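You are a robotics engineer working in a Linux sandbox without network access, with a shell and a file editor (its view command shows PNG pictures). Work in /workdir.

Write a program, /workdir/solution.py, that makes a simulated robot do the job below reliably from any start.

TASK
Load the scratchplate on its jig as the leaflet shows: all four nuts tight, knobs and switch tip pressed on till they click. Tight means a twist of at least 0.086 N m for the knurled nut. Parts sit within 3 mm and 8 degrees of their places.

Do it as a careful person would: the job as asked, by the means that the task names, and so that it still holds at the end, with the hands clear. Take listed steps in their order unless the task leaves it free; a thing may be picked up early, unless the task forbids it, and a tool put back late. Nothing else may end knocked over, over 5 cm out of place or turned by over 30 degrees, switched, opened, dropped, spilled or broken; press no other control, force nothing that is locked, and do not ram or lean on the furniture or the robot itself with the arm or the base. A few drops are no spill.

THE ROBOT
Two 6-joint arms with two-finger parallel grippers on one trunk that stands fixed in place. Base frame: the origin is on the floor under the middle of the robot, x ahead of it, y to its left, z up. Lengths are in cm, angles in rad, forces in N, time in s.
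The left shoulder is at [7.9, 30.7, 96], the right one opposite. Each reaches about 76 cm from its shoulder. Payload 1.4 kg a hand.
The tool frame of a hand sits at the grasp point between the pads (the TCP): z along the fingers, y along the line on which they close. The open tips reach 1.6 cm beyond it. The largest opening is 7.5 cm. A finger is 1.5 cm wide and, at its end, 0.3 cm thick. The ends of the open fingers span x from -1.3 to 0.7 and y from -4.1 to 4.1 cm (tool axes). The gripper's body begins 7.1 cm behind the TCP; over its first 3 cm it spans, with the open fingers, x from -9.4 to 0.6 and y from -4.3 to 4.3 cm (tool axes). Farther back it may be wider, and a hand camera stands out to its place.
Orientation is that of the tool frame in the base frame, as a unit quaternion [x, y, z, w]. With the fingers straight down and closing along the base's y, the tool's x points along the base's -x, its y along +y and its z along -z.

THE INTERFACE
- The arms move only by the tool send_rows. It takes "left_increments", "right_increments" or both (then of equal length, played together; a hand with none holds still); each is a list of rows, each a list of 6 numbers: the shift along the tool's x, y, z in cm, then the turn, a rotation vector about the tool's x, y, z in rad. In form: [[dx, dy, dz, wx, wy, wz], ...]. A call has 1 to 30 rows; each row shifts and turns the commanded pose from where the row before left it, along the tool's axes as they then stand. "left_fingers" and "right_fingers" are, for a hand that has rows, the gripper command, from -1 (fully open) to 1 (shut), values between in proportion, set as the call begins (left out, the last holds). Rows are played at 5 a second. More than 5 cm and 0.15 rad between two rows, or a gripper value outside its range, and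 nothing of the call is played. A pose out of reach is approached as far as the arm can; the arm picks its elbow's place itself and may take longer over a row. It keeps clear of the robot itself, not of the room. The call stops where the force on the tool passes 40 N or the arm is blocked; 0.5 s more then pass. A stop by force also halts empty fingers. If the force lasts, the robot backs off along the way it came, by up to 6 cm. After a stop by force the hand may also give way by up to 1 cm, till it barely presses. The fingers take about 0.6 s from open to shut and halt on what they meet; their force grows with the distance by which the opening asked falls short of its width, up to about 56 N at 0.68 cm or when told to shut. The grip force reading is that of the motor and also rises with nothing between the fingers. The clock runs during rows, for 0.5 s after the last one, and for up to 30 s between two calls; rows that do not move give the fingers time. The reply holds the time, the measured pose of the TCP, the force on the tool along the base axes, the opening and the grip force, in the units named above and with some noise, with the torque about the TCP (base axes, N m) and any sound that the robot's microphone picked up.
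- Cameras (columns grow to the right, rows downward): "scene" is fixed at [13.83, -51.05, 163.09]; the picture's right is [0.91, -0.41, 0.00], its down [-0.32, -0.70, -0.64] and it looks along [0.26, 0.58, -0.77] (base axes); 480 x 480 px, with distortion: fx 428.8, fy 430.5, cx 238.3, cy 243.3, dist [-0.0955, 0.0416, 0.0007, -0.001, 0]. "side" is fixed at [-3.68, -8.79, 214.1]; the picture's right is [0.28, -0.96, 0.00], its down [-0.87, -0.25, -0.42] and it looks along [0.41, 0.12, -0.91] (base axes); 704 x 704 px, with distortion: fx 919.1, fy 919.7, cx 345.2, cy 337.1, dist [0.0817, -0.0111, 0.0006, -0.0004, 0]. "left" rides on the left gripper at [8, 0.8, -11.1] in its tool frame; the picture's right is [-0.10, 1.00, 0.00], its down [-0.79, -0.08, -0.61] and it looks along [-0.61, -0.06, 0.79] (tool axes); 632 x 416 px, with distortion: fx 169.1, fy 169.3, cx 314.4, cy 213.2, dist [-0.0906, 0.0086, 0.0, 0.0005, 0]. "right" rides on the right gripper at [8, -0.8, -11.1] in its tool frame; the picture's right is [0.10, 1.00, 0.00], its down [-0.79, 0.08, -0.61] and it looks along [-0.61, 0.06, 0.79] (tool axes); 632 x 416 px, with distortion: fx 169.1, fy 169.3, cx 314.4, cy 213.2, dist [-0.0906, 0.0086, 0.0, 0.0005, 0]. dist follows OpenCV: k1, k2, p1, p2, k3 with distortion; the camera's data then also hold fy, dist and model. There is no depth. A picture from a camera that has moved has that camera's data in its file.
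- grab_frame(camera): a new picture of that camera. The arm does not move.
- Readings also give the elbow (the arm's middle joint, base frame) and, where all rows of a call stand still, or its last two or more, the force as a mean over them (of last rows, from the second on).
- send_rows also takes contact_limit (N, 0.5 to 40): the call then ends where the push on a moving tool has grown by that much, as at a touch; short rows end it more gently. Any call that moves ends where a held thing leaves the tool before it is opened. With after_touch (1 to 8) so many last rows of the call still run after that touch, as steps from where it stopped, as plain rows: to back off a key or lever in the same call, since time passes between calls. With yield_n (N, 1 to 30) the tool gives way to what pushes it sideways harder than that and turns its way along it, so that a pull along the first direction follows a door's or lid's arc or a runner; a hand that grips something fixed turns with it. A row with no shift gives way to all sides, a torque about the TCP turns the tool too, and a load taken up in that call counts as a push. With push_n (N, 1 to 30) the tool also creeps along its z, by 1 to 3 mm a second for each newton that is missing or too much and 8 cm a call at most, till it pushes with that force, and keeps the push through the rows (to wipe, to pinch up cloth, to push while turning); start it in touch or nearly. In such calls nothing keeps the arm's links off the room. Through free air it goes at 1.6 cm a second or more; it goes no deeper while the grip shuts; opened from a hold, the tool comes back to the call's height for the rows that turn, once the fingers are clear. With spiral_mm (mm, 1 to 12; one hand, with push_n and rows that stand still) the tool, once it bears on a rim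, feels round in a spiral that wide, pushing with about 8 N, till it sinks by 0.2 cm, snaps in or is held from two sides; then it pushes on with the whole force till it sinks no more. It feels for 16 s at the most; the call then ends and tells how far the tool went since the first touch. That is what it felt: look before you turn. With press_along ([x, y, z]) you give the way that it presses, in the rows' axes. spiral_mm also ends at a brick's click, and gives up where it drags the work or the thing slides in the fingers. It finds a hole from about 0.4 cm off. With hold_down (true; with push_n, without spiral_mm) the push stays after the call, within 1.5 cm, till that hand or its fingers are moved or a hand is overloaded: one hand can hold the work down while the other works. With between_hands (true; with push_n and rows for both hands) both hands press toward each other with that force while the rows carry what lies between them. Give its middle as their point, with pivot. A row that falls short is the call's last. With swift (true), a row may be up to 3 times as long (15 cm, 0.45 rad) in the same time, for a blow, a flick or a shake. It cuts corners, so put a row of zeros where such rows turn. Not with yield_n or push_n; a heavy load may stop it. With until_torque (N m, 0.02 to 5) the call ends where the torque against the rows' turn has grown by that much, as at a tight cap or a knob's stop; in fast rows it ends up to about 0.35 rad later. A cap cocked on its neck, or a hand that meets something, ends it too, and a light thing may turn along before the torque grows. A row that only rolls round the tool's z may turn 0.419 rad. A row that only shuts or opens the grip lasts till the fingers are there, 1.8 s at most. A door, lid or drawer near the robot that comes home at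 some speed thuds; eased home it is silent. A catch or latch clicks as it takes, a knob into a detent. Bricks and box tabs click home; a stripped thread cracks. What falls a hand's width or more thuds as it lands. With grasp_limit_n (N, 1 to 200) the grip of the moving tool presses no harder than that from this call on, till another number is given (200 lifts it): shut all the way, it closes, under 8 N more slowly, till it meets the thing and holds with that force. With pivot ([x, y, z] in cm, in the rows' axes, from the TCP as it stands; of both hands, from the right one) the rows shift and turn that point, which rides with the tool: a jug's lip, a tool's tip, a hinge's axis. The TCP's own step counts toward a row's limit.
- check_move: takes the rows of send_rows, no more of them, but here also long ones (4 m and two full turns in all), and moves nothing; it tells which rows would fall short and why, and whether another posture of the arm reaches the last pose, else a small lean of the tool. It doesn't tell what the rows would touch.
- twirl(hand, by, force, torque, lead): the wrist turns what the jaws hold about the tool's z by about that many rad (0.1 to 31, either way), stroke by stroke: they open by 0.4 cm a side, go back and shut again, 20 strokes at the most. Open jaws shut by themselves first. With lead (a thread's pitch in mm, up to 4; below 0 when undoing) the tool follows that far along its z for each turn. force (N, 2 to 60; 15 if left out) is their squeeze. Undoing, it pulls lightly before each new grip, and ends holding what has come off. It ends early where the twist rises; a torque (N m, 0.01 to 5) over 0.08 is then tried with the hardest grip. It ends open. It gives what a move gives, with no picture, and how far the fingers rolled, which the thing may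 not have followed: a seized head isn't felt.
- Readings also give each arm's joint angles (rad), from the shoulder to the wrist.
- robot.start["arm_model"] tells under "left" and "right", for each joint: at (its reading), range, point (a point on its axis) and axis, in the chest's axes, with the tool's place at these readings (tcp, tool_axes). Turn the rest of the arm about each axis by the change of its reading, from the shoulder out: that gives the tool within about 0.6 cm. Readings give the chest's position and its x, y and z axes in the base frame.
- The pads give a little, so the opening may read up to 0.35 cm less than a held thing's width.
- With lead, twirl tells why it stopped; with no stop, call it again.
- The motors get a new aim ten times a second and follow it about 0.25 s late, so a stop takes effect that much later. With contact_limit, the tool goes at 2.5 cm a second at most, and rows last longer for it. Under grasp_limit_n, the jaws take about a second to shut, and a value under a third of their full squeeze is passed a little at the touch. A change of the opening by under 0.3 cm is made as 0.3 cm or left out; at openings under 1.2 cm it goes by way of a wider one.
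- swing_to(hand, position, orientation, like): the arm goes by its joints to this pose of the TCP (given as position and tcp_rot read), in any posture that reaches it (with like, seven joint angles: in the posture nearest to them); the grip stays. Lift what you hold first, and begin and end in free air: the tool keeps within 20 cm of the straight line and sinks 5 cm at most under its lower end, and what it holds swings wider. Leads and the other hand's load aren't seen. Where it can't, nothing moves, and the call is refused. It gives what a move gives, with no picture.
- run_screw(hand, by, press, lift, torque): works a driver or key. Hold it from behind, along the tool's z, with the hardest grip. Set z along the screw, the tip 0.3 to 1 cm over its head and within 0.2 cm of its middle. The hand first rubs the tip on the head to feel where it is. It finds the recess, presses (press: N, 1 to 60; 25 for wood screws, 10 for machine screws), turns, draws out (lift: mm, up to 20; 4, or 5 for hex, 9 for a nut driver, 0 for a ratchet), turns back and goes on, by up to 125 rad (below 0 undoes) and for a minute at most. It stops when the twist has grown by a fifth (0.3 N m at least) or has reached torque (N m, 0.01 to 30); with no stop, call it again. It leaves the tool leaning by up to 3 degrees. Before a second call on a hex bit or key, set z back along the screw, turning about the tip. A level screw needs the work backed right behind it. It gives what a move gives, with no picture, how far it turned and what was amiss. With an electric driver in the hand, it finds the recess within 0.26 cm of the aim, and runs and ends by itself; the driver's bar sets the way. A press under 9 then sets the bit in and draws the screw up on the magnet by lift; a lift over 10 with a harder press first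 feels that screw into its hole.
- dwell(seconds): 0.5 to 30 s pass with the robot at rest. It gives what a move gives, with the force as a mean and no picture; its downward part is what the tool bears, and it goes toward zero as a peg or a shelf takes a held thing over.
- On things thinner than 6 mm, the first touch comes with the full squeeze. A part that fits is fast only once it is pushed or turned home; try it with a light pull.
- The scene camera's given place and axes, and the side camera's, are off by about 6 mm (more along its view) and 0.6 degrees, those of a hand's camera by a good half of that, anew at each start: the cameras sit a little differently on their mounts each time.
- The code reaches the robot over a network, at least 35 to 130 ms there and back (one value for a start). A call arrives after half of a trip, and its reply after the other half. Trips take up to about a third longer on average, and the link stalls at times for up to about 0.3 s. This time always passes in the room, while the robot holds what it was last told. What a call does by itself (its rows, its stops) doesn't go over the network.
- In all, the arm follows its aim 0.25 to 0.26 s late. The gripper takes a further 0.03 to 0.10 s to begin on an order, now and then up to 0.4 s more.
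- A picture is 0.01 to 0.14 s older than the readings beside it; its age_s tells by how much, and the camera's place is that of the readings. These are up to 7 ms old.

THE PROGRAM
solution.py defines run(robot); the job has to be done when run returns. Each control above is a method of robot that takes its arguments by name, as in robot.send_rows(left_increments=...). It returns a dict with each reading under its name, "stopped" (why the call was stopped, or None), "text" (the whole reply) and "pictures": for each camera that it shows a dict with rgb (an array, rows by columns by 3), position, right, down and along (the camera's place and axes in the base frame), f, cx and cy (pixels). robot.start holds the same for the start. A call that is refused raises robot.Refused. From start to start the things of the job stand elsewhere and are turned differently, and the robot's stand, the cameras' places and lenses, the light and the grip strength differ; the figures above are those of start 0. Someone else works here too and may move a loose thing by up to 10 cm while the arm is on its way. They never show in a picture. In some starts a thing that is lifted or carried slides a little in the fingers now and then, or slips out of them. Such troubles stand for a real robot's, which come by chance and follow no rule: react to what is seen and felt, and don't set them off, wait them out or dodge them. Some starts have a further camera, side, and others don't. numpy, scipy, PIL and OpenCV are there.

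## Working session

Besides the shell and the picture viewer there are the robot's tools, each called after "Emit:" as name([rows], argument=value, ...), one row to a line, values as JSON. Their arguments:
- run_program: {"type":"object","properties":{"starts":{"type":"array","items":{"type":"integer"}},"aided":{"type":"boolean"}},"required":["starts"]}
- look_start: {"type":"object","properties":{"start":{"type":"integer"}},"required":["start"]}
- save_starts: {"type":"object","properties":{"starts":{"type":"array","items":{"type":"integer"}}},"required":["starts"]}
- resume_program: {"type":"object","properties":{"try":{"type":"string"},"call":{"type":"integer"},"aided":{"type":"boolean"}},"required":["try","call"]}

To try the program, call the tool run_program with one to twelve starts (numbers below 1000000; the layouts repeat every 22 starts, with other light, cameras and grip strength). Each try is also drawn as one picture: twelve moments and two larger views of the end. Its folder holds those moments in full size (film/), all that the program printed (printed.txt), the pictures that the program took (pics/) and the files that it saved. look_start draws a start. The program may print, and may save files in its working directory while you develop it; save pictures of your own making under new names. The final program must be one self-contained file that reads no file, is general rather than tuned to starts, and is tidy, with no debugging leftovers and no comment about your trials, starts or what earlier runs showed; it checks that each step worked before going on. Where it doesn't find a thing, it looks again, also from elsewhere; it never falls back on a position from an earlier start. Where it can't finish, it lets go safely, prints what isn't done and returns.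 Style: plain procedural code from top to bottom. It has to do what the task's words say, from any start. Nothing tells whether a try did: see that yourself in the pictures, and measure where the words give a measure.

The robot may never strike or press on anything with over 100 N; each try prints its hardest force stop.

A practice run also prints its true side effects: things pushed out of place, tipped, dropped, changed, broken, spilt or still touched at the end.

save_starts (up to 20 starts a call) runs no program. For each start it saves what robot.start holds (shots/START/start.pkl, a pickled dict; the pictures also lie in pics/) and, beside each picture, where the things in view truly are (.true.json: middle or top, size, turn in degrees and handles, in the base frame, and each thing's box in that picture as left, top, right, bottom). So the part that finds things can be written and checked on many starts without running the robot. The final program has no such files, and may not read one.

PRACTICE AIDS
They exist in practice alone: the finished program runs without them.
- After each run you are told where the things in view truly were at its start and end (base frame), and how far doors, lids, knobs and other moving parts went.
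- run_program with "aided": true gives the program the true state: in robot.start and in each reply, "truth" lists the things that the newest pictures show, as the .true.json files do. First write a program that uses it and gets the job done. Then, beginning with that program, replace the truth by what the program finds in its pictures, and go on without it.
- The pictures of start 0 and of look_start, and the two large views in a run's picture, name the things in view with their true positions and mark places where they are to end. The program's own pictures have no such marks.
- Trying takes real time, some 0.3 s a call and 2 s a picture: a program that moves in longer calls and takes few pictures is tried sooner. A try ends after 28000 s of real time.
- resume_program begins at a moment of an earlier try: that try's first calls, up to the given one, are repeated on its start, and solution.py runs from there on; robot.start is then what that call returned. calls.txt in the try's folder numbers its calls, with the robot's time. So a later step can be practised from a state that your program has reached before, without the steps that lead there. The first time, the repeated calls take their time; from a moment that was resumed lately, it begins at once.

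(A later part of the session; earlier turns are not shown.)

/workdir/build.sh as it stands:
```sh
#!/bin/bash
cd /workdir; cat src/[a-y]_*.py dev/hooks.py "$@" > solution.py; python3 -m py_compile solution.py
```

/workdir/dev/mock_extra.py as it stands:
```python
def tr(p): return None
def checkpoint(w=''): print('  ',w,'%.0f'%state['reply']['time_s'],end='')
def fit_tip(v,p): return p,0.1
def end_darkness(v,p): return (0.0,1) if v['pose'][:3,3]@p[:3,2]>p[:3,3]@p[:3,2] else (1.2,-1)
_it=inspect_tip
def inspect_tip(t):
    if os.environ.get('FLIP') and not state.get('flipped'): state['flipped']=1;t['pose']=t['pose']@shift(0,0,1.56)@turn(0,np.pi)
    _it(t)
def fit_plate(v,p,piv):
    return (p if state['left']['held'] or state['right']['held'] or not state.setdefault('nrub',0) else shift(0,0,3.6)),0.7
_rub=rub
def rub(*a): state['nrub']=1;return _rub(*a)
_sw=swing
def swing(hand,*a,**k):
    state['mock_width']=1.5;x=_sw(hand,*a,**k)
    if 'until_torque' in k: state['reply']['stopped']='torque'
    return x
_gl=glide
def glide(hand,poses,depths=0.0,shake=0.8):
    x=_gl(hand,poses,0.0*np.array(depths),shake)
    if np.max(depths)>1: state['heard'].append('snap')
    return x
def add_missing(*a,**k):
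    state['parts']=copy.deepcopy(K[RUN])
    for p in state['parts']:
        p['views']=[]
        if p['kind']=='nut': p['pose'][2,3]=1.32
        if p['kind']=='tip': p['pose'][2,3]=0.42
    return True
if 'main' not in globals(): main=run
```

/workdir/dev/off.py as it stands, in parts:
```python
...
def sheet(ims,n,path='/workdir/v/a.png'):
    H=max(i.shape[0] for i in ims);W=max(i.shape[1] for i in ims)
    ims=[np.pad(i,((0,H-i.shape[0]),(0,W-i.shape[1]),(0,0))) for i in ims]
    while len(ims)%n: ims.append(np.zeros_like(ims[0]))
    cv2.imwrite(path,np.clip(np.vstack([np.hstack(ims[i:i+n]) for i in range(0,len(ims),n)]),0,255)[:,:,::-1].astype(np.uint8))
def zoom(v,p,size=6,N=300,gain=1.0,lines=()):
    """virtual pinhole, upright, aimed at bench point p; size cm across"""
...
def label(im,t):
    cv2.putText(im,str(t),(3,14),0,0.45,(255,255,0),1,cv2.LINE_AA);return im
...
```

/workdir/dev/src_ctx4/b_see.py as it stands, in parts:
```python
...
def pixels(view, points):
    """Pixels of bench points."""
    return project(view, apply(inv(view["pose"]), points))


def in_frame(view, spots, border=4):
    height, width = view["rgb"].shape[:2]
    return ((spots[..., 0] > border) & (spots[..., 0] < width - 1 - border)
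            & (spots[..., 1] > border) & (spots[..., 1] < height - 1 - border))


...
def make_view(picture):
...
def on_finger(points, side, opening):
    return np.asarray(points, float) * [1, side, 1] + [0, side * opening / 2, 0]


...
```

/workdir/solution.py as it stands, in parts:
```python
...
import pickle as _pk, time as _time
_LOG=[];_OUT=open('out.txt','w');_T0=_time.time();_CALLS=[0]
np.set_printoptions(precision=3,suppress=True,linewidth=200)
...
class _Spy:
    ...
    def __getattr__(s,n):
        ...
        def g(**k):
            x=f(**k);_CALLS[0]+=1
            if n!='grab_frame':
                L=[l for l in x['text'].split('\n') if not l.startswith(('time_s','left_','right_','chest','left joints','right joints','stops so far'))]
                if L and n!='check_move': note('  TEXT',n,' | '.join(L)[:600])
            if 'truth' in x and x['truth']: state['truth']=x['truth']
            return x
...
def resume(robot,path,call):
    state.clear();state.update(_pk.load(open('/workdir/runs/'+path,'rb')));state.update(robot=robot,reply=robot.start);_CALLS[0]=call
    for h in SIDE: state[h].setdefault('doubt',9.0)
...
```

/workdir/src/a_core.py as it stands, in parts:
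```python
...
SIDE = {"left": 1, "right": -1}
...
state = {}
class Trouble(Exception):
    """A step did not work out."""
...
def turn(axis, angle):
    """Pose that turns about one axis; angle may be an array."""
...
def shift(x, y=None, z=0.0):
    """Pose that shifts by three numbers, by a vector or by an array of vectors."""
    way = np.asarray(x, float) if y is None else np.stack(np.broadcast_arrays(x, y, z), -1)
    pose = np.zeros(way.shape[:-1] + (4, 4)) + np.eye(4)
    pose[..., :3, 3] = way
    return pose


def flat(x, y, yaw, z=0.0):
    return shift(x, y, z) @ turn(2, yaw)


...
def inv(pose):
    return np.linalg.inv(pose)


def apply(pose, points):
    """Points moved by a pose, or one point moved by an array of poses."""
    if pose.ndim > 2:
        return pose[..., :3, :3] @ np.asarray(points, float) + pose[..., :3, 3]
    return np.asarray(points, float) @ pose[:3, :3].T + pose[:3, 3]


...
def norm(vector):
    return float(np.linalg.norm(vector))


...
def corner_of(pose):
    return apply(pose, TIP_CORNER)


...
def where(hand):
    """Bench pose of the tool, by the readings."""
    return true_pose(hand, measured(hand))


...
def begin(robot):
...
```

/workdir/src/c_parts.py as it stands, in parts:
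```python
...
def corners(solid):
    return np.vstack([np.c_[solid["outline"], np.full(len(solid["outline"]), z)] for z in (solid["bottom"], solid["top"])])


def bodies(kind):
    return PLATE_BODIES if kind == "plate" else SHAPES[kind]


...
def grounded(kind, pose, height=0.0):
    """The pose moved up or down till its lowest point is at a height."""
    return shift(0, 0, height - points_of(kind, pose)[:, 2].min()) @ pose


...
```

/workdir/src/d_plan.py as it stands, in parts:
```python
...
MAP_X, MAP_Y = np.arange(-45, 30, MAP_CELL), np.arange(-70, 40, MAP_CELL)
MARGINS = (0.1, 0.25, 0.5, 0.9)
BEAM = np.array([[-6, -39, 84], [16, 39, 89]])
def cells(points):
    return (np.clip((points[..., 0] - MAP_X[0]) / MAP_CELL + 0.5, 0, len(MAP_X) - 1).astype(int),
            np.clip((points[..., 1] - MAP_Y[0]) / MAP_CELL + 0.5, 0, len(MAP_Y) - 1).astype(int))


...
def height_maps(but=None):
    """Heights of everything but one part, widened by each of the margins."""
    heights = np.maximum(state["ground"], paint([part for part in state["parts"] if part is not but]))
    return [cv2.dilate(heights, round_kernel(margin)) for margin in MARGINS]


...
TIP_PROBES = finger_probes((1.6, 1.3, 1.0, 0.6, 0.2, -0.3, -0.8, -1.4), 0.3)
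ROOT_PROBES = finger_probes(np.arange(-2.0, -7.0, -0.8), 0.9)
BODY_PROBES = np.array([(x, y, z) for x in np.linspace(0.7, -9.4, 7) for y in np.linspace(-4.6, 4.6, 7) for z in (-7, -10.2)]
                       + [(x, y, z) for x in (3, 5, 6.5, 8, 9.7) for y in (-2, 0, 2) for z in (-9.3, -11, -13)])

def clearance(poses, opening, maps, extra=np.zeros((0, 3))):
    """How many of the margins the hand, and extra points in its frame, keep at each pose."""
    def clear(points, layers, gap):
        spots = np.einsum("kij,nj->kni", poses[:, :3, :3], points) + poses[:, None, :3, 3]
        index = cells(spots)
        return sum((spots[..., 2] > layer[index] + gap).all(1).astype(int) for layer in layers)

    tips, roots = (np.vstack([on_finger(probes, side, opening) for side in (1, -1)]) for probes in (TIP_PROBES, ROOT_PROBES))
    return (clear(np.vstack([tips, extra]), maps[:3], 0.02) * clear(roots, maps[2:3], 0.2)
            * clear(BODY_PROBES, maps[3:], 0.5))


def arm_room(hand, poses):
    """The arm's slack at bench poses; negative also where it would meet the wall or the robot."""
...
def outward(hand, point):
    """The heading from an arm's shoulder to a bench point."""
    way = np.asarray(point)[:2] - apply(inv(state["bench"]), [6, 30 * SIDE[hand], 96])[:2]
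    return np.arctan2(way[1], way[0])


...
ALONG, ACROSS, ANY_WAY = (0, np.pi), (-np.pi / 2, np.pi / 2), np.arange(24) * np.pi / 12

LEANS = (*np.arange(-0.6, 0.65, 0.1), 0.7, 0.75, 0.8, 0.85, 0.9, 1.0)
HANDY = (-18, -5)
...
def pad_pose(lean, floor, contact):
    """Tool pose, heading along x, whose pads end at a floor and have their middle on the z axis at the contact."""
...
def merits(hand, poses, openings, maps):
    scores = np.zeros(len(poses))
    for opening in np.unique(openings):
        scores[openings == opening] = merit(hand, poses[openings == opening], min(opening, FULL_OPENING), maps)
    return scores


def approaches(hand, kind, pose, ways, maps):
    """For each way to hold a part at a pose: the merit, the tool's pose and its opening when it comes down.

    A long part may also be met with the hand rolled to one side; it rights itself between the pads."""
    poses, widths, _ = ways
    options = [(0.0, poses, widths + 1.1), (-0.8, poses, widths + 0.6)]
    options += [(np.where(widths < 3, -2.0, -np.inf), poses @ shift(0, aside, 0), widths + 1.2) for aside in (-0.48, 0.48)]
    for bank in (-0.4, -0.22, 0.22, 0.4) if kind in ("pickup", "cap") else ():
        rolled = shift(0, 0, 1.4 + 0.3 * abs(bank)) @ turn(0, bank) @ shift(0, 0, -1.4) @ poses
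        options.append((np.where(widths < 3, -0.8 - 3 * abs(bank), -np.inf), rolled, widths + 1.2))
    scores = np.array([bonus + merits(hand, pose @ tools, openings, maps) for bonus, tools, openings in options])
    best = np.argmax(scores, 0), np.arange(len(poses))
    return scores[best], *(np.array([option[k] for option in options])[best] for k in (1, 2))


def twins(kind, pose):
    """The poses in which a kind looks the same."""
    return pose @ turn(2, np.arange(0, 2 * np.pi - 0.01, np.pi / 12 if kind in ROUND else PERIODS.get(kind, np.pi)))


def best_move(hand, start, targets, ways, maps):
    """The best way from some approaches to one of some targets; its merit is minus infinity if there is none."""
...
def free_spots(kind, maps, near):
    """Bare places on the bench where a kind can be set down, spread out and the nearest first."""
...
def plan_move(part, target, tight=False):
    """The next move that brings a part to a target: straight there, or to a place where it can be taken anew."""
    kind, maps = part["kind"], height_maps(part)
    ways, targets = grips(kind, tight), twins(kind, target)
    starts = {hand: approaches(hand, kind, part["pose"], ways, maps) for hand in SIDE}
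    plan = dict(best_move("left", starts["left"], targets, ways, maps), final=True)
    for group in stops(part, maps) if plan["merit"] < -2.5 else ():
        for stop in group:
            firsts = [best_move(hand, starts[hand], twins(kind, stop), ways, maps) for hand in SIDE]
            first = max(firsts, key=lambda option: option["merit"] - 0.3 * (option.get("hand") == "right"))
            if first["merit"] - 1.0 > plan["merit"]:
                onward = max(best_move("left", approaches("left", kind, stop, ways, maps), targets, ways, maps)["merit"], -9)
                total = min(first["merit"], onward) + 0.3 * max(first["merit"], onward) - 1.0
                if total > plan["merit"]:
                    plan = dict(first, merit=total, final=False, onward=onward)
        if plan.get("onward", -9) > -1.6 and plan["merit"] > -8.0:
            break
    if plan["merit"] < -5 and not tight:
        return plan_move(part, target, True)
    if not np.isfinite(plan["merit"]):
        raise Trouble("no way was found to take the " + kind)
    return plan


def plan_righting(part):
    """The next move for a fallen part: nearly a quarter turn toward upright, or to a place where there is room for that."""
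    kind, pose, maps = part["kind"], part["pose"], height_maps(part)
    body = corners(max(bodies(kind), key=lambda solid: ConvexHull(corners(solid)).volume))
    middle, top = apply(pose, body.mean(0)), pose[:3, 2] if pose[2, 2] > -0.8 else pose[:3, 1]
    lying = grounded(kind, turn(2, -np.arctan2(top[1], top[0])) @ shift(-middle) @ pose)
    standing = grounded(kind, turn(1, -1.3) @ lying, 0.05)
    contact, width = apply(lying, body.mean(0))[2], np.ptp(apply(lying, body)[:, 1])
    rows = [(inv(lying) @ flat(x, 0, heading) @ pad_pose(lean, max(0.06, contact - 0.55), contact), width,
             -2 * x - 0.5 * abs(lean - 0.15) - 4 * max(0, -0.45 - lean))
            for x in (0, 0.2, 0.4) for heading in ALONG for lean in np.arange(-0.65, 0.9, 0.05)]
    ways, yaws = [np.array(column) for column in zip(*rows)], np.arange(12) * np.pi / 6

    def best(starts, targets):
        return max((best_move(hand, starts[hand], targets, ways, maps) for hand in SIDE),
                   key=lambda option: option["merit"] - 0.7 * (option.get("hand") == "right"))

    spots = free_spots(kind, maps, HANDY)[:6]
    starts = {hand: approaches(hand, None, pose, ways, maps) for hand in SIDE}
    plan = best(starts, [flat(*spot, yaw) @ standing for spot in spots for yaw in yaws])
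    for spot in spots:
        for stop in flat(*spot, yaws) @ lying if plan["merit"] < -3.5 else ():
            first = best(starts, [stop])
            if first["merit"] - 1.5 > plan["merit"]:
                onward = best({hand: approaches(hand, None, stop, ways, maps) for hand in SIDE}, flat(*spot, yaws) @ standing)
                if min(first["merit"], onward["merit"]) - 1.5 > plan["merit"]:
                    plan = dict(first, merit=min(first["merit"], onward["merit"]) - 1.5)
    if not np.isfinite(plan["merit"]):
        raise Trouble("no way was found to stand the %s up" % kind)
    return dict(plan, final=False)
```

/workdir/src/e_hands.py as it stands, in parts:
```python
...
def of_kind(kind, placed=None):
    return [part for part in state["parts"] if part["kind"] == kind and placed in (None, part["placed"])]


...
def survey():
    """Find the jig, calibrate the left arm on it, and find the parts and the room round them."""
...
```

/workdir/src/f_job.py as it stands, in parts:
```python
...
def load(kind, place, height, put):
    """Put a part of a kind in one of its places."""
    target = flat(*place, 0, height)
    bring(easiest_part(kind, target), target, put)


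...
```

```bash
cd /workdir; cp -r src dev/src_ctx5; python3 - <<'EOF'
import re
p='src/d_plan.py';s=open(p).read()
a=s.index('def approaches(');b=s.index('def twins(')
s=s[:a]+'''def approaches(hand, pose, ways, maps, slants=()):
    """For each way to hold a part at a pose: the merit, the tool's pose and its opening when it comes down.

    The hand may also come at one of some slants, rolled and turned; the part then rights itself between the pads."""
    tools, widths = pose @ ways[0], ways[1]
    options = [(0.0, tools, widths + 1.1), (-0.8, tools, widths + 0.6)]
    options += [(np.where(widths < 3, -2.0, -np.inf), tools @ shift(0, aside, 0), widths + 1.2) for aside in (-0.48, 0.48)]
    pads = shift(apply(tools, (0, 0, 0.8))) @ turn(2, np.arctan2(tools[:, 1, 1], tools[:, 0, 1]) - np.pi / 2)
    for bank, skew in slants:
        slanted = pads @ shift(0, 0, 0.3 * abs(bank)) @ turn(2, skew) @ turn(0, bank) @ inv(pads) @ tools
        options.append((np.where(widths < 3, -0.8 - 3 * abs(bank) - 4 * abs(skew), -np.inf), slanted, widths + 1.2 + 2 * abs(skew)))
    scores = np.array([bonus + merits(hand, poses, openings, maps) for bonus, poses, openings in options])
    best = np.argmax(scores, 0), np.arange(len(tools))
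    poses, openings = (np.array([option[k] for option in options])[best] for k in (1, 2))
    return scores[best], inv(pose) @ poses, openings


def slants_for(kind, tight):
    """The rolls and turns of the hand that a kind puts up with."""
    long = kind in ("pickup", "cap")
    banks = (-0.4, -0.22, 0, 0.22, 0.4) if long or tight and kind not in ("plate", "nut") else (0,)
    return [(bank, skew) for bank in banks for skew in ((-0.4, -0.2, 0, 0.2, 0.4) if long and tight else (0,)) if bank or skew]


'''+s[b:]
s=s.replace('starts = {hand: approaches(hand, kind, part["pose"], ways, maps) for hand in SIDE}','starts = {hand: approaches(hand, part["pose"], ways, maps, slants_for(kind, tight)) for hand in SIDE}')
s=s.replace('approaches("left", kind, stop, ways, maps)','approaches("left", stop, ways, maps)')
a=s.index('def plan_righting(')
s=s[:a]+'''def plan_righting(part):
    """The next move for a fallen part: nearly a quarter turn toward upright, or to a place where there is room for that."""
    kind, pose, maps = part["kind"], part["pose"], height_maps(part)
    body = corners(max(bodies(kind), key=lambda solid: ConvexHull(corners(solid)).volume))
    middle, top = apply(pose, body.mean(0)), pose[:3, 2] if pose[2, 2] > -0.8 else pose[:3, 1]
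    lying = grounded(kind, turn(2, -np.arctan2(top[1], top[0])) @ shift(-middle) @ pose)
    standing = grounded(kind, turn(1, -1.3) @ lying, 0.05)
    contact, (length, width, _) = apply(lying, body.mean(0))[2], np.ptp(apply(lying, body), axis=0)
    rows = [(inv(lying) @ flat(x, 0, heading) @ pad_pose(lean, max(0.06, contact - 0.55), contact), size,
             -2 * x - 0.5 * abs(lean - 0.15) - 4 * max(0, -0.45 - lean) - (headings is ACROSS))
            for headings, size, places in ((ALONG, width, (0, 0.2, 0.4)), (ACROSS, length, (0,))) if size < 7
            for x in places for heading in headings for lean in np.arange(-0.65, 0.9, 0.05)]
    ways, yaws = [np.array(column) for column in zip(*rows)], np.arange(12) * np.pi / 6
    turning = [ways[0], ways[1], np.where(ways[1] == width, ways[2], -np.inf)]

    def best(starts, targets, ways):
        return max((best_move(hand, starts[hand], targets, ways, maps) for hand in SIDE),
                   key=lambda option: option["merit"] - 0.7 * (option.get("hand") == "right"))

    spots = free_spots(kind, maps, HANDY)[:6]
    starts = {hand: approaches(hand, pose, ways, maps) for hand in SIDE}
    plan = best(starts, [flat(*spot, yaw) @ standing for spot in spots for yaw in yaws], turning)
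    starts = {hand: approaches(hand, pose, ways, maps, [(0, -0.3), (0, 0.3)]) for hand in SIDE}
    for spot in spots:
        for stop in flat(*spot, yaws) @ lying if plan["merit"] < -3.5 else ():
            first = best(starts, [stop], ways)
            if first["merit"] - 1.5 > plan["merit"]:
                onward = best({hand: approaches(hand, stop, ways, maps) for hand in SIDE}, flat(*spot, yaws) @ standing, turning)
                if min(first["merit"], onward["merit"]) - 1.5 > plan["merit"]:
                    plan = dict(first, merit=min(first["merit"], onward["merit"]) - 1.5)
    if not np.isfinite(plan["merit"]):
        raise Trouble("no way was found to stand the %s up" % kind)
    return dict(plan, final=False)
'''
open(p,'w').write(s)
EOF
f(){ python3 dev/mock.py dev/empty.py "$@" 2>&1; }; (f 23 26 > /tmp/o1 &  f 28  > /tmp/o2; wait); cat /tmp/o1 /tmp/o2 | sed 's/  */ /g' | cut -c1-420
```

```text
== 23 [65. 23.]
 pickup 58 pickup 81 pickup 104 cap 130 cap 159 cap 186 pot 214 pot 284 jack 310 switch 338 plate 410 nut 486 nut 563 nut 641 nut 719 tip 856 knob 887 knob 916The scratchplate is loaded.
 calls 334 pics 166 robot 920s cpu 38s
== 26 [65. 23.]
 pickup 57 pickup 81 pickup 106 cap 136 cap 171 cap 202 pot 226 pot 251 jack 281 switch 312 plate 393 nut 472 nut 549 nut 625 nut 701 tip 798 knob 830Stopped because no way was found to take the knob. Not done: knob.
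 calls 299 pics 151 robot 834s cpu 32s
== 28 [65. 23.]
 pickup 56 pickup 86 pickup 111 cap 139 cap 166Stopped because no way was found to take the cap. Not done: cap, pot, pot, jack, switch, plate, nut, nut, nut, nut, tip, knob, knob.
 calls 65 pics 45 robot 170s cpu 12s
```

```bash
cd /workdir; cat > dev/p2.py <<'EOF'
def main(robot):
    begin(robot);survey()
    kind=os.environ['K']
    part=max(of_kind(kind),key=lambda p:p['pose'][0,3])
    n=int(os.environ.get('N',10))
    for k,place,z,put in STEPS[:n]:
        p=[q for q in of_kind(k,False) if q is not part][0];p.update(pose=flat(*place,0,3.6 if k=='plate' else z),placed=True)
    maps=height_maps(part);mid=part['pose'][:3,3];print(mid)
    if kind=='cap': mid=apply(part['pose'],(float(os.environ.get('X',0)),0,0));print(mid)
    hand='left'
    def gaps(poses,opening):
        out=[]
        tips, roots = (np.vstack([on_finger(probes, side, opening) for side in (1, -1)]) for probes in (TIP_PROBES, ROOT_PROBES))
        for pts,layer in ((tips,maps[0]),(roots,maps[1]),(BODY_PROBES,maps[2])):
            spots = np.einsum("kij,nj->kni", poses[:, :3, :3], pts) + poses[:, None, :3, 3]
            out.append((spots[...,2]-layer[cells(spots)]).min(1))
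        return np.array(out).T
    rows=[]
    for h in outward(hand,mid)+np.arange(-1.0,1.05,0.1):
      for b in np.arange(-0.7,0.71,0.1):
        leans=np.arange(0.6,1.15,0.05)
        P=np.array([flat(*mid[:2],h)@pad_pose(l,0.7,1.1) for l in leans])
        pads = shift(apply(P, (0, 0, 0.8))) @ turn(2,h)
        P=pads@turn(0,b)@inv(pads)@P
        r=arm_room(hand,P);g=gaps(P,2.6)
        for l,rr,gg in zip(leans,r,g): rows.append((h,b,l,rr,*gg))
    R=np.array(rows);R=R[R[:,3]>0.03]
    sc=np.minimum(np.minimum(R[:,4]*3,R[:,5]),R[:,6]-0.3)
    print(R[np.argsort(-np.minimum(sc,0.2)+0.2*abs(R[:,1]))[:14]].round(2))
EOF
N=17 K=knob python3 dev/mock.py dev/p2.py 26;N=5 K=cap python3 dev/mock.py dev/p2.py 28; X=2 N=5 K=cap python3 dev/mock.py dev/p2.py 28
```

```text
== 26 [65. 23.]
[  3.523 -14.855   0.   ]
[[-1.34  0.4   0.6   0.09  0.16 -0.03 -0.24]
 [-1.24  0.4   0.6   0.15  0.13  0.4  -0.24]
 [-0.84  0.7   0.6   0.45 -0.2   1.44  0.01]
 [-0.94  0.5   0.6   0.32 -0.22  1.45 -0.54]
 [-1.34  0.5   0.6   0.36  0.06 -0.33 -0.54]
 [-1.24  0.5   0.6   0.38  0.06  0.2  -0.6 ]
 [-1.04  0.5   0.6   0.36 -0.02  1.45 -0.67]
 [-0.84  0.6   0.6   0.37 -0.37  1.46 -0.53]
 [-1.24  0.4   0.65  0.24  0.07  0.09 -0.87]
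 [-1.34  0.4   0.65  0.17 -0.13 -0.13 -0.87]
 [-0.94  0.6   0.6   0.44 -0.06  1.46 -0.86]
 [-1.34  0.6   0.6   0.54 -0.02 -0.64 -0.86]
 [-1.04  0.6   0.6   0.49 -0.02  1.46 -0.87]
 [-1.24  0.6   0.6   0.54 -0.02 -0.01 -0.97]]
   calls 14 pics 13 robot 35s cpu 2s
== 28 [65. 23.]
[  5.579 -15.397   0.   ]
[  5.579 -15.397   0.   ]
[[-1.04  0.6   0.6   0.21 -0.02  1.77  0.34]
 [-1.14  0.6   0.6   0.26 -0.02  1.46  0.34]
 [-0.94  0.6   0.6   0.13 -0.02  1.77  0.34]
 [ 0.26 -0.2   0.85  0.07  0.4  -0.04  0.08]
 [-1.04  0.5   0.65  0.14  0.06  1.36  0.06]
 [-0.94  0.5   0.65  0.1   0.06  1.36  0.06]
 [-1.24  0.6   0.6   0.28 -0.02  0.84  0.02]
 [-0.84  0.7   0.6   0.15 -0.08  1.65  0.01]
 [-1.04  0.7   0.6   0.36 -0.08  1.65  0.01]
 [-0.94  0.7   0.6   0.28 -0.08  1.65  0.01]
 [-1.14  0.7   0.6   0.41 -0.08  1.65  0.01]
 [-1.24  0.7   0.6   0.45 -0.08  0.27 -0.15]
 [-0.94  0.6   0.65  0.26 -0.02  1.68 -0.23]
 [-1.04  0.6   0.65  0.32 -0.02  1.37 -0.23]]
   calls 14 pics 13 robot 34s cpu 2s
== 28 [65. 23.]
[  5.579 -15.397   0.   ]
[  3.726 -14.645  -0.   ]
[[-1.24  0.5   0.6   0.35 -0.02 -0.06  0.66]
 [-1.14  0.6   0.6   0.5  -0.06  0.53  0.34]
 [-1.14  0.7   0.6   0.61 -0.08  0.2   0.01]
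 [-1.24  0.6   0.6   0.52 -0.02 -0.32  0.34]
 [-1.14  0.6   0.65  0.56 -0.08 -0.1  -0.23]
 [-1.34  0.4   0.6   0.03 -0.22 -0.03  0.96]
 [-1.04  0.7   0.6   0.57 -0.2   1.28  0.01]
 [-1.24  0.7   0.6   0.64 -0.08 -0.66  0.01]
 [-1.24  0.6   0.65  0.57 -0.07 -0.72 -0.23]
 [-1.24  0.4   0.6   0.1  -0.25  0.19  0.96]
 [-1.04  0.7   0.65  0.63 -0.22  0.66 -0.52]
 [-1.14  0.7   0.65  0.66 -0.08 -0.49 -0.52]
 [-1.24  0.4   0.65  0.21 -0.29 -0.13  0.33]
 [-1.24  0.5   0.65  0.42 -0.31 -0.42  0.06]]
   calls 14 pics 13 robot 34s cpu 2s
```

```bash
cd /workdir; cat > /tmp/l.py <<'EOF'
import json,glob,numpy as np
for k in range(22):
    T={}
    for f in glob.glob(f'shots/{k}/pics/*.true.json'):
        d=json.load(open(f));d=d if isinstance(d,list) else d.get('things',d)
        for t in d: T[(t['name'],tuple(t['centre']))]=t
    T=list(T.values());n=[t['centre'] for t in T if 'nut' in t['name']]
    o=np.array([n[0][0]+20.65,max(c[1] for c in n)+19.38])
    s=[]
    for t in T:
        c=np.array(t['centre'][:2]);dl=np.hypot(*(c-[6,30]));dr=np.hypot(*(c-[6,-30]))
        if 'plate' not in t['name'] and min(dl,dr)>56: s.append('%s(%.1f,%.1f) y%d d%.0f'%(t['name'].split()[-1],*(c-o),t['yaw']+90,min(dl,dr)))
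    print(k,len(T),o.round(),s)
EOF
python3 /tmp/l.py
```

```text
0 16 [60. 33.] []
1 16 [65. 23.] ['pickup(-0.8,17.6) y1 d59']
2 16 [65. 23.] []
3 16 [55. 23.] []
4 16 [65. 23.] ['knob(3.3,-14.8) y12 d66']
5 16 [60. 23.] ['jack(1.0,-16.1) y-27 d59']
6 16 [65. 23.] ['cap(5.5,-15.4) y158 d68']
7 16 [60. 28.] []
8 16 [50. 28.] []
9 16 [65. 28.] ['potentiometer(1.7,-15.6) y167 d63']
10 16 [55. 28.] []
11 16 [65. 23.] []
12 16 [65. 28.] []
13 16 [65. 23.] []
14 16 [55. 23.] []
15 16 [60. 23.] []
16 16 [55. 28.] []
17 16 [55. 33.] []
18 16 [53. 50.] []
19 16 [60. 23.] []
20 16 [65. 28.] []
21 16 [60. 23.] []
```

```bash
cd /workdir; cat > /tmp/c.py <<'EOF'
exec(open('dev/off.py').read())
ims=[]
for k in (0,1,6,8,16,18):
    st=pickle.load(open(f'shots/{k}/start.pkl','rb'));state['bench']=np.eye(4)
    for cam in ('scene','side'):
        if cam not in st['pictures']: continue
        v=make_view(st['pictures'][cam])
        for h in SIDE:
            P=shift(st[h+'_position']);P[:3,:3]=Rotation.from_quat(st[h+'_tcp_rot']).as_matrix()
            c=apply(P,(8,0,-11.1))
            if in_frame(v,pixels(v,c)[None],30)[0] and norm(c-v['pose'][:3,3])<(85 if cam=='scene' else 125):
                cb=np.array([(x,y,z) for x,z in ((6.5,-9.3),(9.7,-9.3),(9.7,-13),(6.5,-13)) for y in (-2,2)])
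                L=[(apply(P,cb[[0,2,4,6]]),(255,0,0)),(apply(P,cb[[1,3,5,7]]),(0,255,0)),(apply(P,[(8,0.8*SIDE[h],-11.1),(8,0.8*SIDE[h],-11.0)]),(255,255,0))]
                ims.append(label(zoom(v,apply(P,(5,0,-11)),16,320,1.6,L),f'{k} {cam} {h}'))
sheet(ims[:12],4)
EOF
python3 /tmp/c.py
```

```text
(no output)
```

View /workdir/v/a.png

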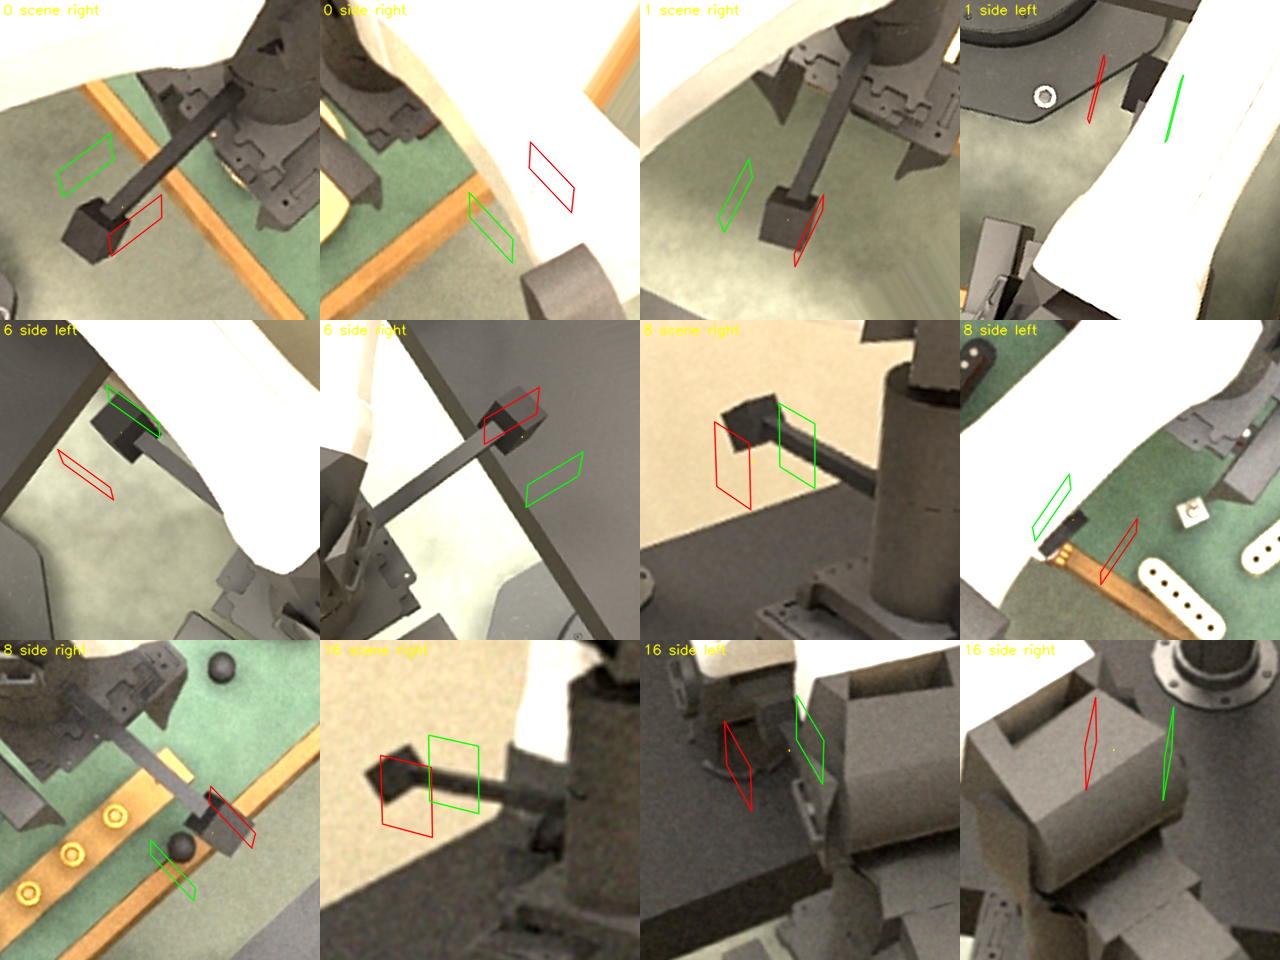

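```bash
cd /workdir; python3 - <<'EOF'
p='src/d_plan.py';s=open(p).read()
s=s.replace('''[(x, y, z) for x in (3, 5, 6.5, 8, 9.7) for y in (-2, 0, 2) for z in (-9.3, -11, -13)])''','''[(x, y, z) for x, z in ((3, -10.5), (5, -10.8), (7, -11.2), (9.0, -10.3), (10.5, -12.2)) for y in (-2.1, 0, 2.1)])''')
s=s.replace("* clear(BODY_PROBES, maps[3:], 0.5))","* clear(BODY_PROBES, maps[2:3], 0.4))")
s=s.replace("MARGINS = (0.1, 0.25, 0.5, 0.9)","MARGINS = (0.1, 0.25, 0.5)").replace("maps[:3], 0.02","maps, 0.02").replace("maps[2:3]","maps[2:]")
s=s.replace("LEANS = (*np.arange(-0.6, 0.65, 0.1), 0.7, 0.75, 0.8, 0.85, 0.9, 1.0)","LEANS = (*np.arange(-0.6, 0.65, 0.1), *np.arange(0.7, 1.01, 0.05))")
open(p,'w').write(s)
EOF
grep -n "maps\[" src/*.py | cut -c1-170; sed -i 's/(BODY_PROBES,maps\[2\])/(BODY_PROBES,maps[2])/' dev/p2.py
f(){ V=1 python3 dev/mock.py dev/empty.py "$@" 2>&1 | grep "==\|pick cap\|plan cap\|pick knob\|plan knob\|Stop\|load\|calls"; }; (f 26 > /tmp/o1 &  f 28  > /tmp/o2; wait); cat /tmp/o1 /tmp/o2 | sed 's/  */ /g' | cut -c1-220
```

```text
src/d_plan.py:90:    return (clear(np.vstack([tips, extra]), maps, 0.02) * clear(roots, maps[2:], 0.2)
src/d_plan.py:91:            * clear(BODY_PROBES, maps[2:], 0.4))
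src/d_plan.py:303:    room = cv2.distanceTransform((state["bare"] & (maps[0] == 0)).astype(np.uint8), cv2.DIST_L2, 3) * MAP_CELL
== 26 [65. 23.]
 pickup 106 plan cap left True -1.14
 pick cap left [ 0.004 0.7 -0. ]
 cap 137 plan cap left True -1.14
 pick cap left [-1.684 0.7 -0. ]
 cap 172 plan cap left True -1.19
 pick cap left [-1.747 0.7 0. ]
 tip 802 plan knob left True -0.48
 pick knob left [-1.047 0.75 -0. ]
 knob 834Stopped because no way was found to take the knob. Not done: knob.
 calls 301 pics 151 robot 838s cpu 30s
== 28 [65. 23.]
 pickup 111 plan cap left True -1.14
 pick cap left [0.638 0.7 0. ]
 cap 139 plan cap left True -1.14
 pick cap left [-0.144 0.7 -0. ]
 cap 166 plan cap left True -8.62
 pick cap left [-1.134 0.679 0.524]
 tip 782 plan knob left True -0.44
 pick knob left [-0.785 0.7 -0. ]
 knob 813 plan knob left True -0.56
 pick knob left [-0.785 0.85 -0. ]
 knob 844The scratchplate is loaded.
 calls 313 pics 163 robot 848s cpu 35s
```

```bash
cd /workdir; python3 - <<'EOF'
p='src/d_plan.py';s=open(p).read()
s=s.replace('''        options.append((np.where(widths < 3, -0.8 - 3 * abs(bank) - 4 * abs(skew), -np.inf), slanted, widths + 1.2 + 2 * abs(skew)))
''','''        bonus = np.where(widths < 3, -0.8 - 3 * abs(bank) - 4 * abs(skew), -np.inf)
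        options += [(bonus - worse, slanted, widths + gap + 2 * abs(skew)) for gap, worse in ((1.2, 0), (0.75, 1.2))]
''')
s=s.replace('''    banks = (-0.4, -0.22, 0, 0.22, 0.4) if long or tight and kind not in ("plate", "nut") else (0,)
''','''    banks = (-0.4, -0.22, 0, 0.22, 0.4) * long or (-0.48, -0.36, -0.22, 0.22, 0.36, 0.48) * (tight and kind not in ("plate", "nut"))
''')
open(p,'w').write(s)
EOF
f(){ V=1 python3 dev/mock.py dev/empty.py "$@" 2>&1 | grep "==\|pick cap\|plan cap\|pick knob\|plan knob\|Stop\|load\|calls"; }; (f 26 > /tmp/o1 &  f 28  > /tmp/o2; wait); cat /tmp/o1 /tmp/o2 | sed 's/  */ /g' | cut -c1-220 | tail -n 40 | grep -v "0.7 "
```

```text
== 26 [65. 23.]
 pickup 106 plan cap left True -1.14
 cap 137 plan cap left True -1.14
 cap 172 plan cap left True -1.19
 tip 802 plan knob left True -0.48
 knob 834Stopped because no way was found to take the knob. Not done: knob.
 calls 301 pics 151 robot 838s cpu 33s
== 28 [65. 23.]
 pickup 111 plan cap left True -1.14
 cap 139 plan cap left True -1.14
 cap 166 plan cap left True -8.52
 pick cap left [-1.134 0.679 0.524]
 tip 782 plan knob left True -0.44
 knob 813 plan knob left True -0.56
 pick knob left [-0.785 0.85 -0. ]
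 knob 844The scratchplate is loaded.
 calls 313 pics 163 robot 848s cpu 40s
```

```bash
cd /workdir; sed -i 's/leans=np.arange(0.6,1.15,0.05)/leans=np.arange(0.3,1.05,0.05)/; s/g=gaps(P,2.6)/g=gaps(P,float(os.environ.get("O",2.65)))/; s/(roots,maps\[1\])/(roots,maps[2])/; s/sc=np.minimum.*/sc=np.minimum(np.minimum(R[:,4]*3,R[:,5]-0.1),R[:,6]-0.3)/;s/R\[:,3\]>0.03/R[:,3]>0.08/' dev/p2.py; N=17 K=knob python3 dev/mock.py dev/p2.py 26
```

```text
== 26 [65. 23.]
[  3.523 -14.855   0.   ]
[[-1.24  0.5   0.5   0.21  0.05  0.36  0.75]
 [-1.14  0.5   0.5   0.18  0.05  0.97  0.75]
 [-1.04  0.5   0.5   0.11  0.05  1.63  0.73]
 [-1.24  0.5   0.45  0.09  0.05  1.06  0.29]
 [-1.24  0.5   0.55  0.31  0.05  0.01  0.59]
 [-1.14  0.5   0.55  0.29  0.05  0.88  0.18]
 [-0.94  0.6   0.55  0.34 -0.03  1.55  1.09]
 [-1.14  0.6   0.55  0.46 -0.03  0.62  0.65]
 [-1.04  0.6   0.55  0.41 -0.03  1.55  0.65]
 [-0.94  0.6   0.5   0.21 -0.04  1.63  1.63]
 [-1.24  0.6   0.5   0.42 -0.04  0.13  0.29]
 [-1.14  0.6   0.5   0.37 -0.04  1.29  0.45]
 [-1.04  0.6   0.5   0.31 -0.04  1.63  1.19]
 [-1.14  0.6   0.45  0.28 -0.04  1.69  0.98]]
   calls 14 pics 13 robot 35s cpu 2s
```

```bash
cd /workdir; python3 - <<'EOF'
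p='src/d_plan.py';s=open(p).read()
a=s.index('    pads = shift(apply(tools, (0, 0, 0.8)))');b=s.index('    scores = np.array([bonus + merits(hand, poses, openings')
s=s[:a]+'''    pads = shift(apply(tools, (0, 0, 1.3))) @ turn(2, np.arctan2(tools[:, 1, 1], tools[:, 0, 1]) - np.pi / 2)
    may_sink = np.clip(corner_of(tools)[:, 2] - pose[2, 3] - 0.05, 0, 0.4)
    for bank, skew in slants:
        for gap, worse in ((1.2, 0.8), (0.8, 2.0)):
            openings = widths + gap + 2 * abs(skew)
            lifts = shift(0, 0, np.maximum(openings / 2 * np.sin(abs(bank)) - may_sink, 0))
            options.append((np.where(widths < 3, -worse - 3 * abs(bank) - 4 * abs(skew), -np.inf),
                            lifts @ pads @ turn(2, skew) @ turn(0, bank) @ inv(pads) @ tools, openings))
'''+s[b:]
s=s.replace("(-0.48, -0.36, -0.22, 0.22, 0.36, 0.48)","(-0.52, -0.38, -0.22, 0.22, 0.38, 0.52)")
open(p,'w').write(s)
EOF
f(){ V=1 python3 dev/mock.py dev/empty.py "$@" 2>&1 | grep "==\|pick cap\|plan cap\|pick knob\|plan knob\|Stop\|load\|calls"; }; (f 26 > /tmp/o1 &  f 28  > /tmp/o2; wait); cat /tmp/o1 /tmp/o2 | sed 's/  */ /g' | cut -c1-220 | tail -n 40 | grep -v "0.7 "
```

```text
== 26 [65. 23.]
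 pickup 106 plan cap left True -1.14
 cap 137 plan cap left True -1.14
 cap 172 plan cap left True -1.19
 tip 802 plan knob left True -0.48
 knob 834 plan knob left True -3.92
 pick knob left [-1.574 0.429 0.578]
 knob 872The scratchplate is loaded.
 calls 315 pics 158 robot 876s cpu 35s
== 28 [65. 23.]
 pickup 111 plan cap left True -1.14
 cap 139 plan cap left True -1.14
 cap 166 plan cap left True -7.31
 pick cap left [-1.134 0.679 0.524]
 tip 782 plan knob left True -0.44
 knob 813 plan knob left True -0.56
 pick knob left [-0.785 0.85 -0. ]
 knob 844The scratchplate is loaded.
 calls 313 pics 163 robot 848s cpu 40s
```

```bash
cd /workdir; df -h . | tail -1; du -sh runs; ls -la runs/011_start35/views.pkl; ./build.sh dev/empty.py
```

```text
/dev/vda        252G  4.3G   77G   6% /
2.2G	runs
-rw-r--r-- 1 agent agent 112877031 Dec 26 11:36 runs/011_start35/views.pkl
```

```bash
cd /workdir; python3 - <<'EOF'
p='dev/hooks.py';s=open(p).read()
s=s.replace("x=f(**k);_CALLS[0]+=1","x=f(**k);_CALLS[0]+=1\n            if x.get('time_s',0)>LIMIT[0] or x.get('time_s',0)>state.get('ck_t',0)+LIMIT[1]: raise RuntimeError('dev time limit')")
s=s.replace("_LOG=[];","LIMIT=[2500,520];_LOG=[];")
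s=s.replace("def checkpoint(w=''):\n","def checkpoint(w=''):\n    state['ck_t']=state['reply']['time_s']\n")
s=s.replace("state.update(robot=robot,reply=robot.start);_CALLS[0]=call","state.update(robot=robot,reply=robot.start,ck_t=robot.start['time_s']);_CALLS[0]=call")
open(p,'w').write(s)
EOF
./build.sh dev/empty.py
```

```text
(no output)
```

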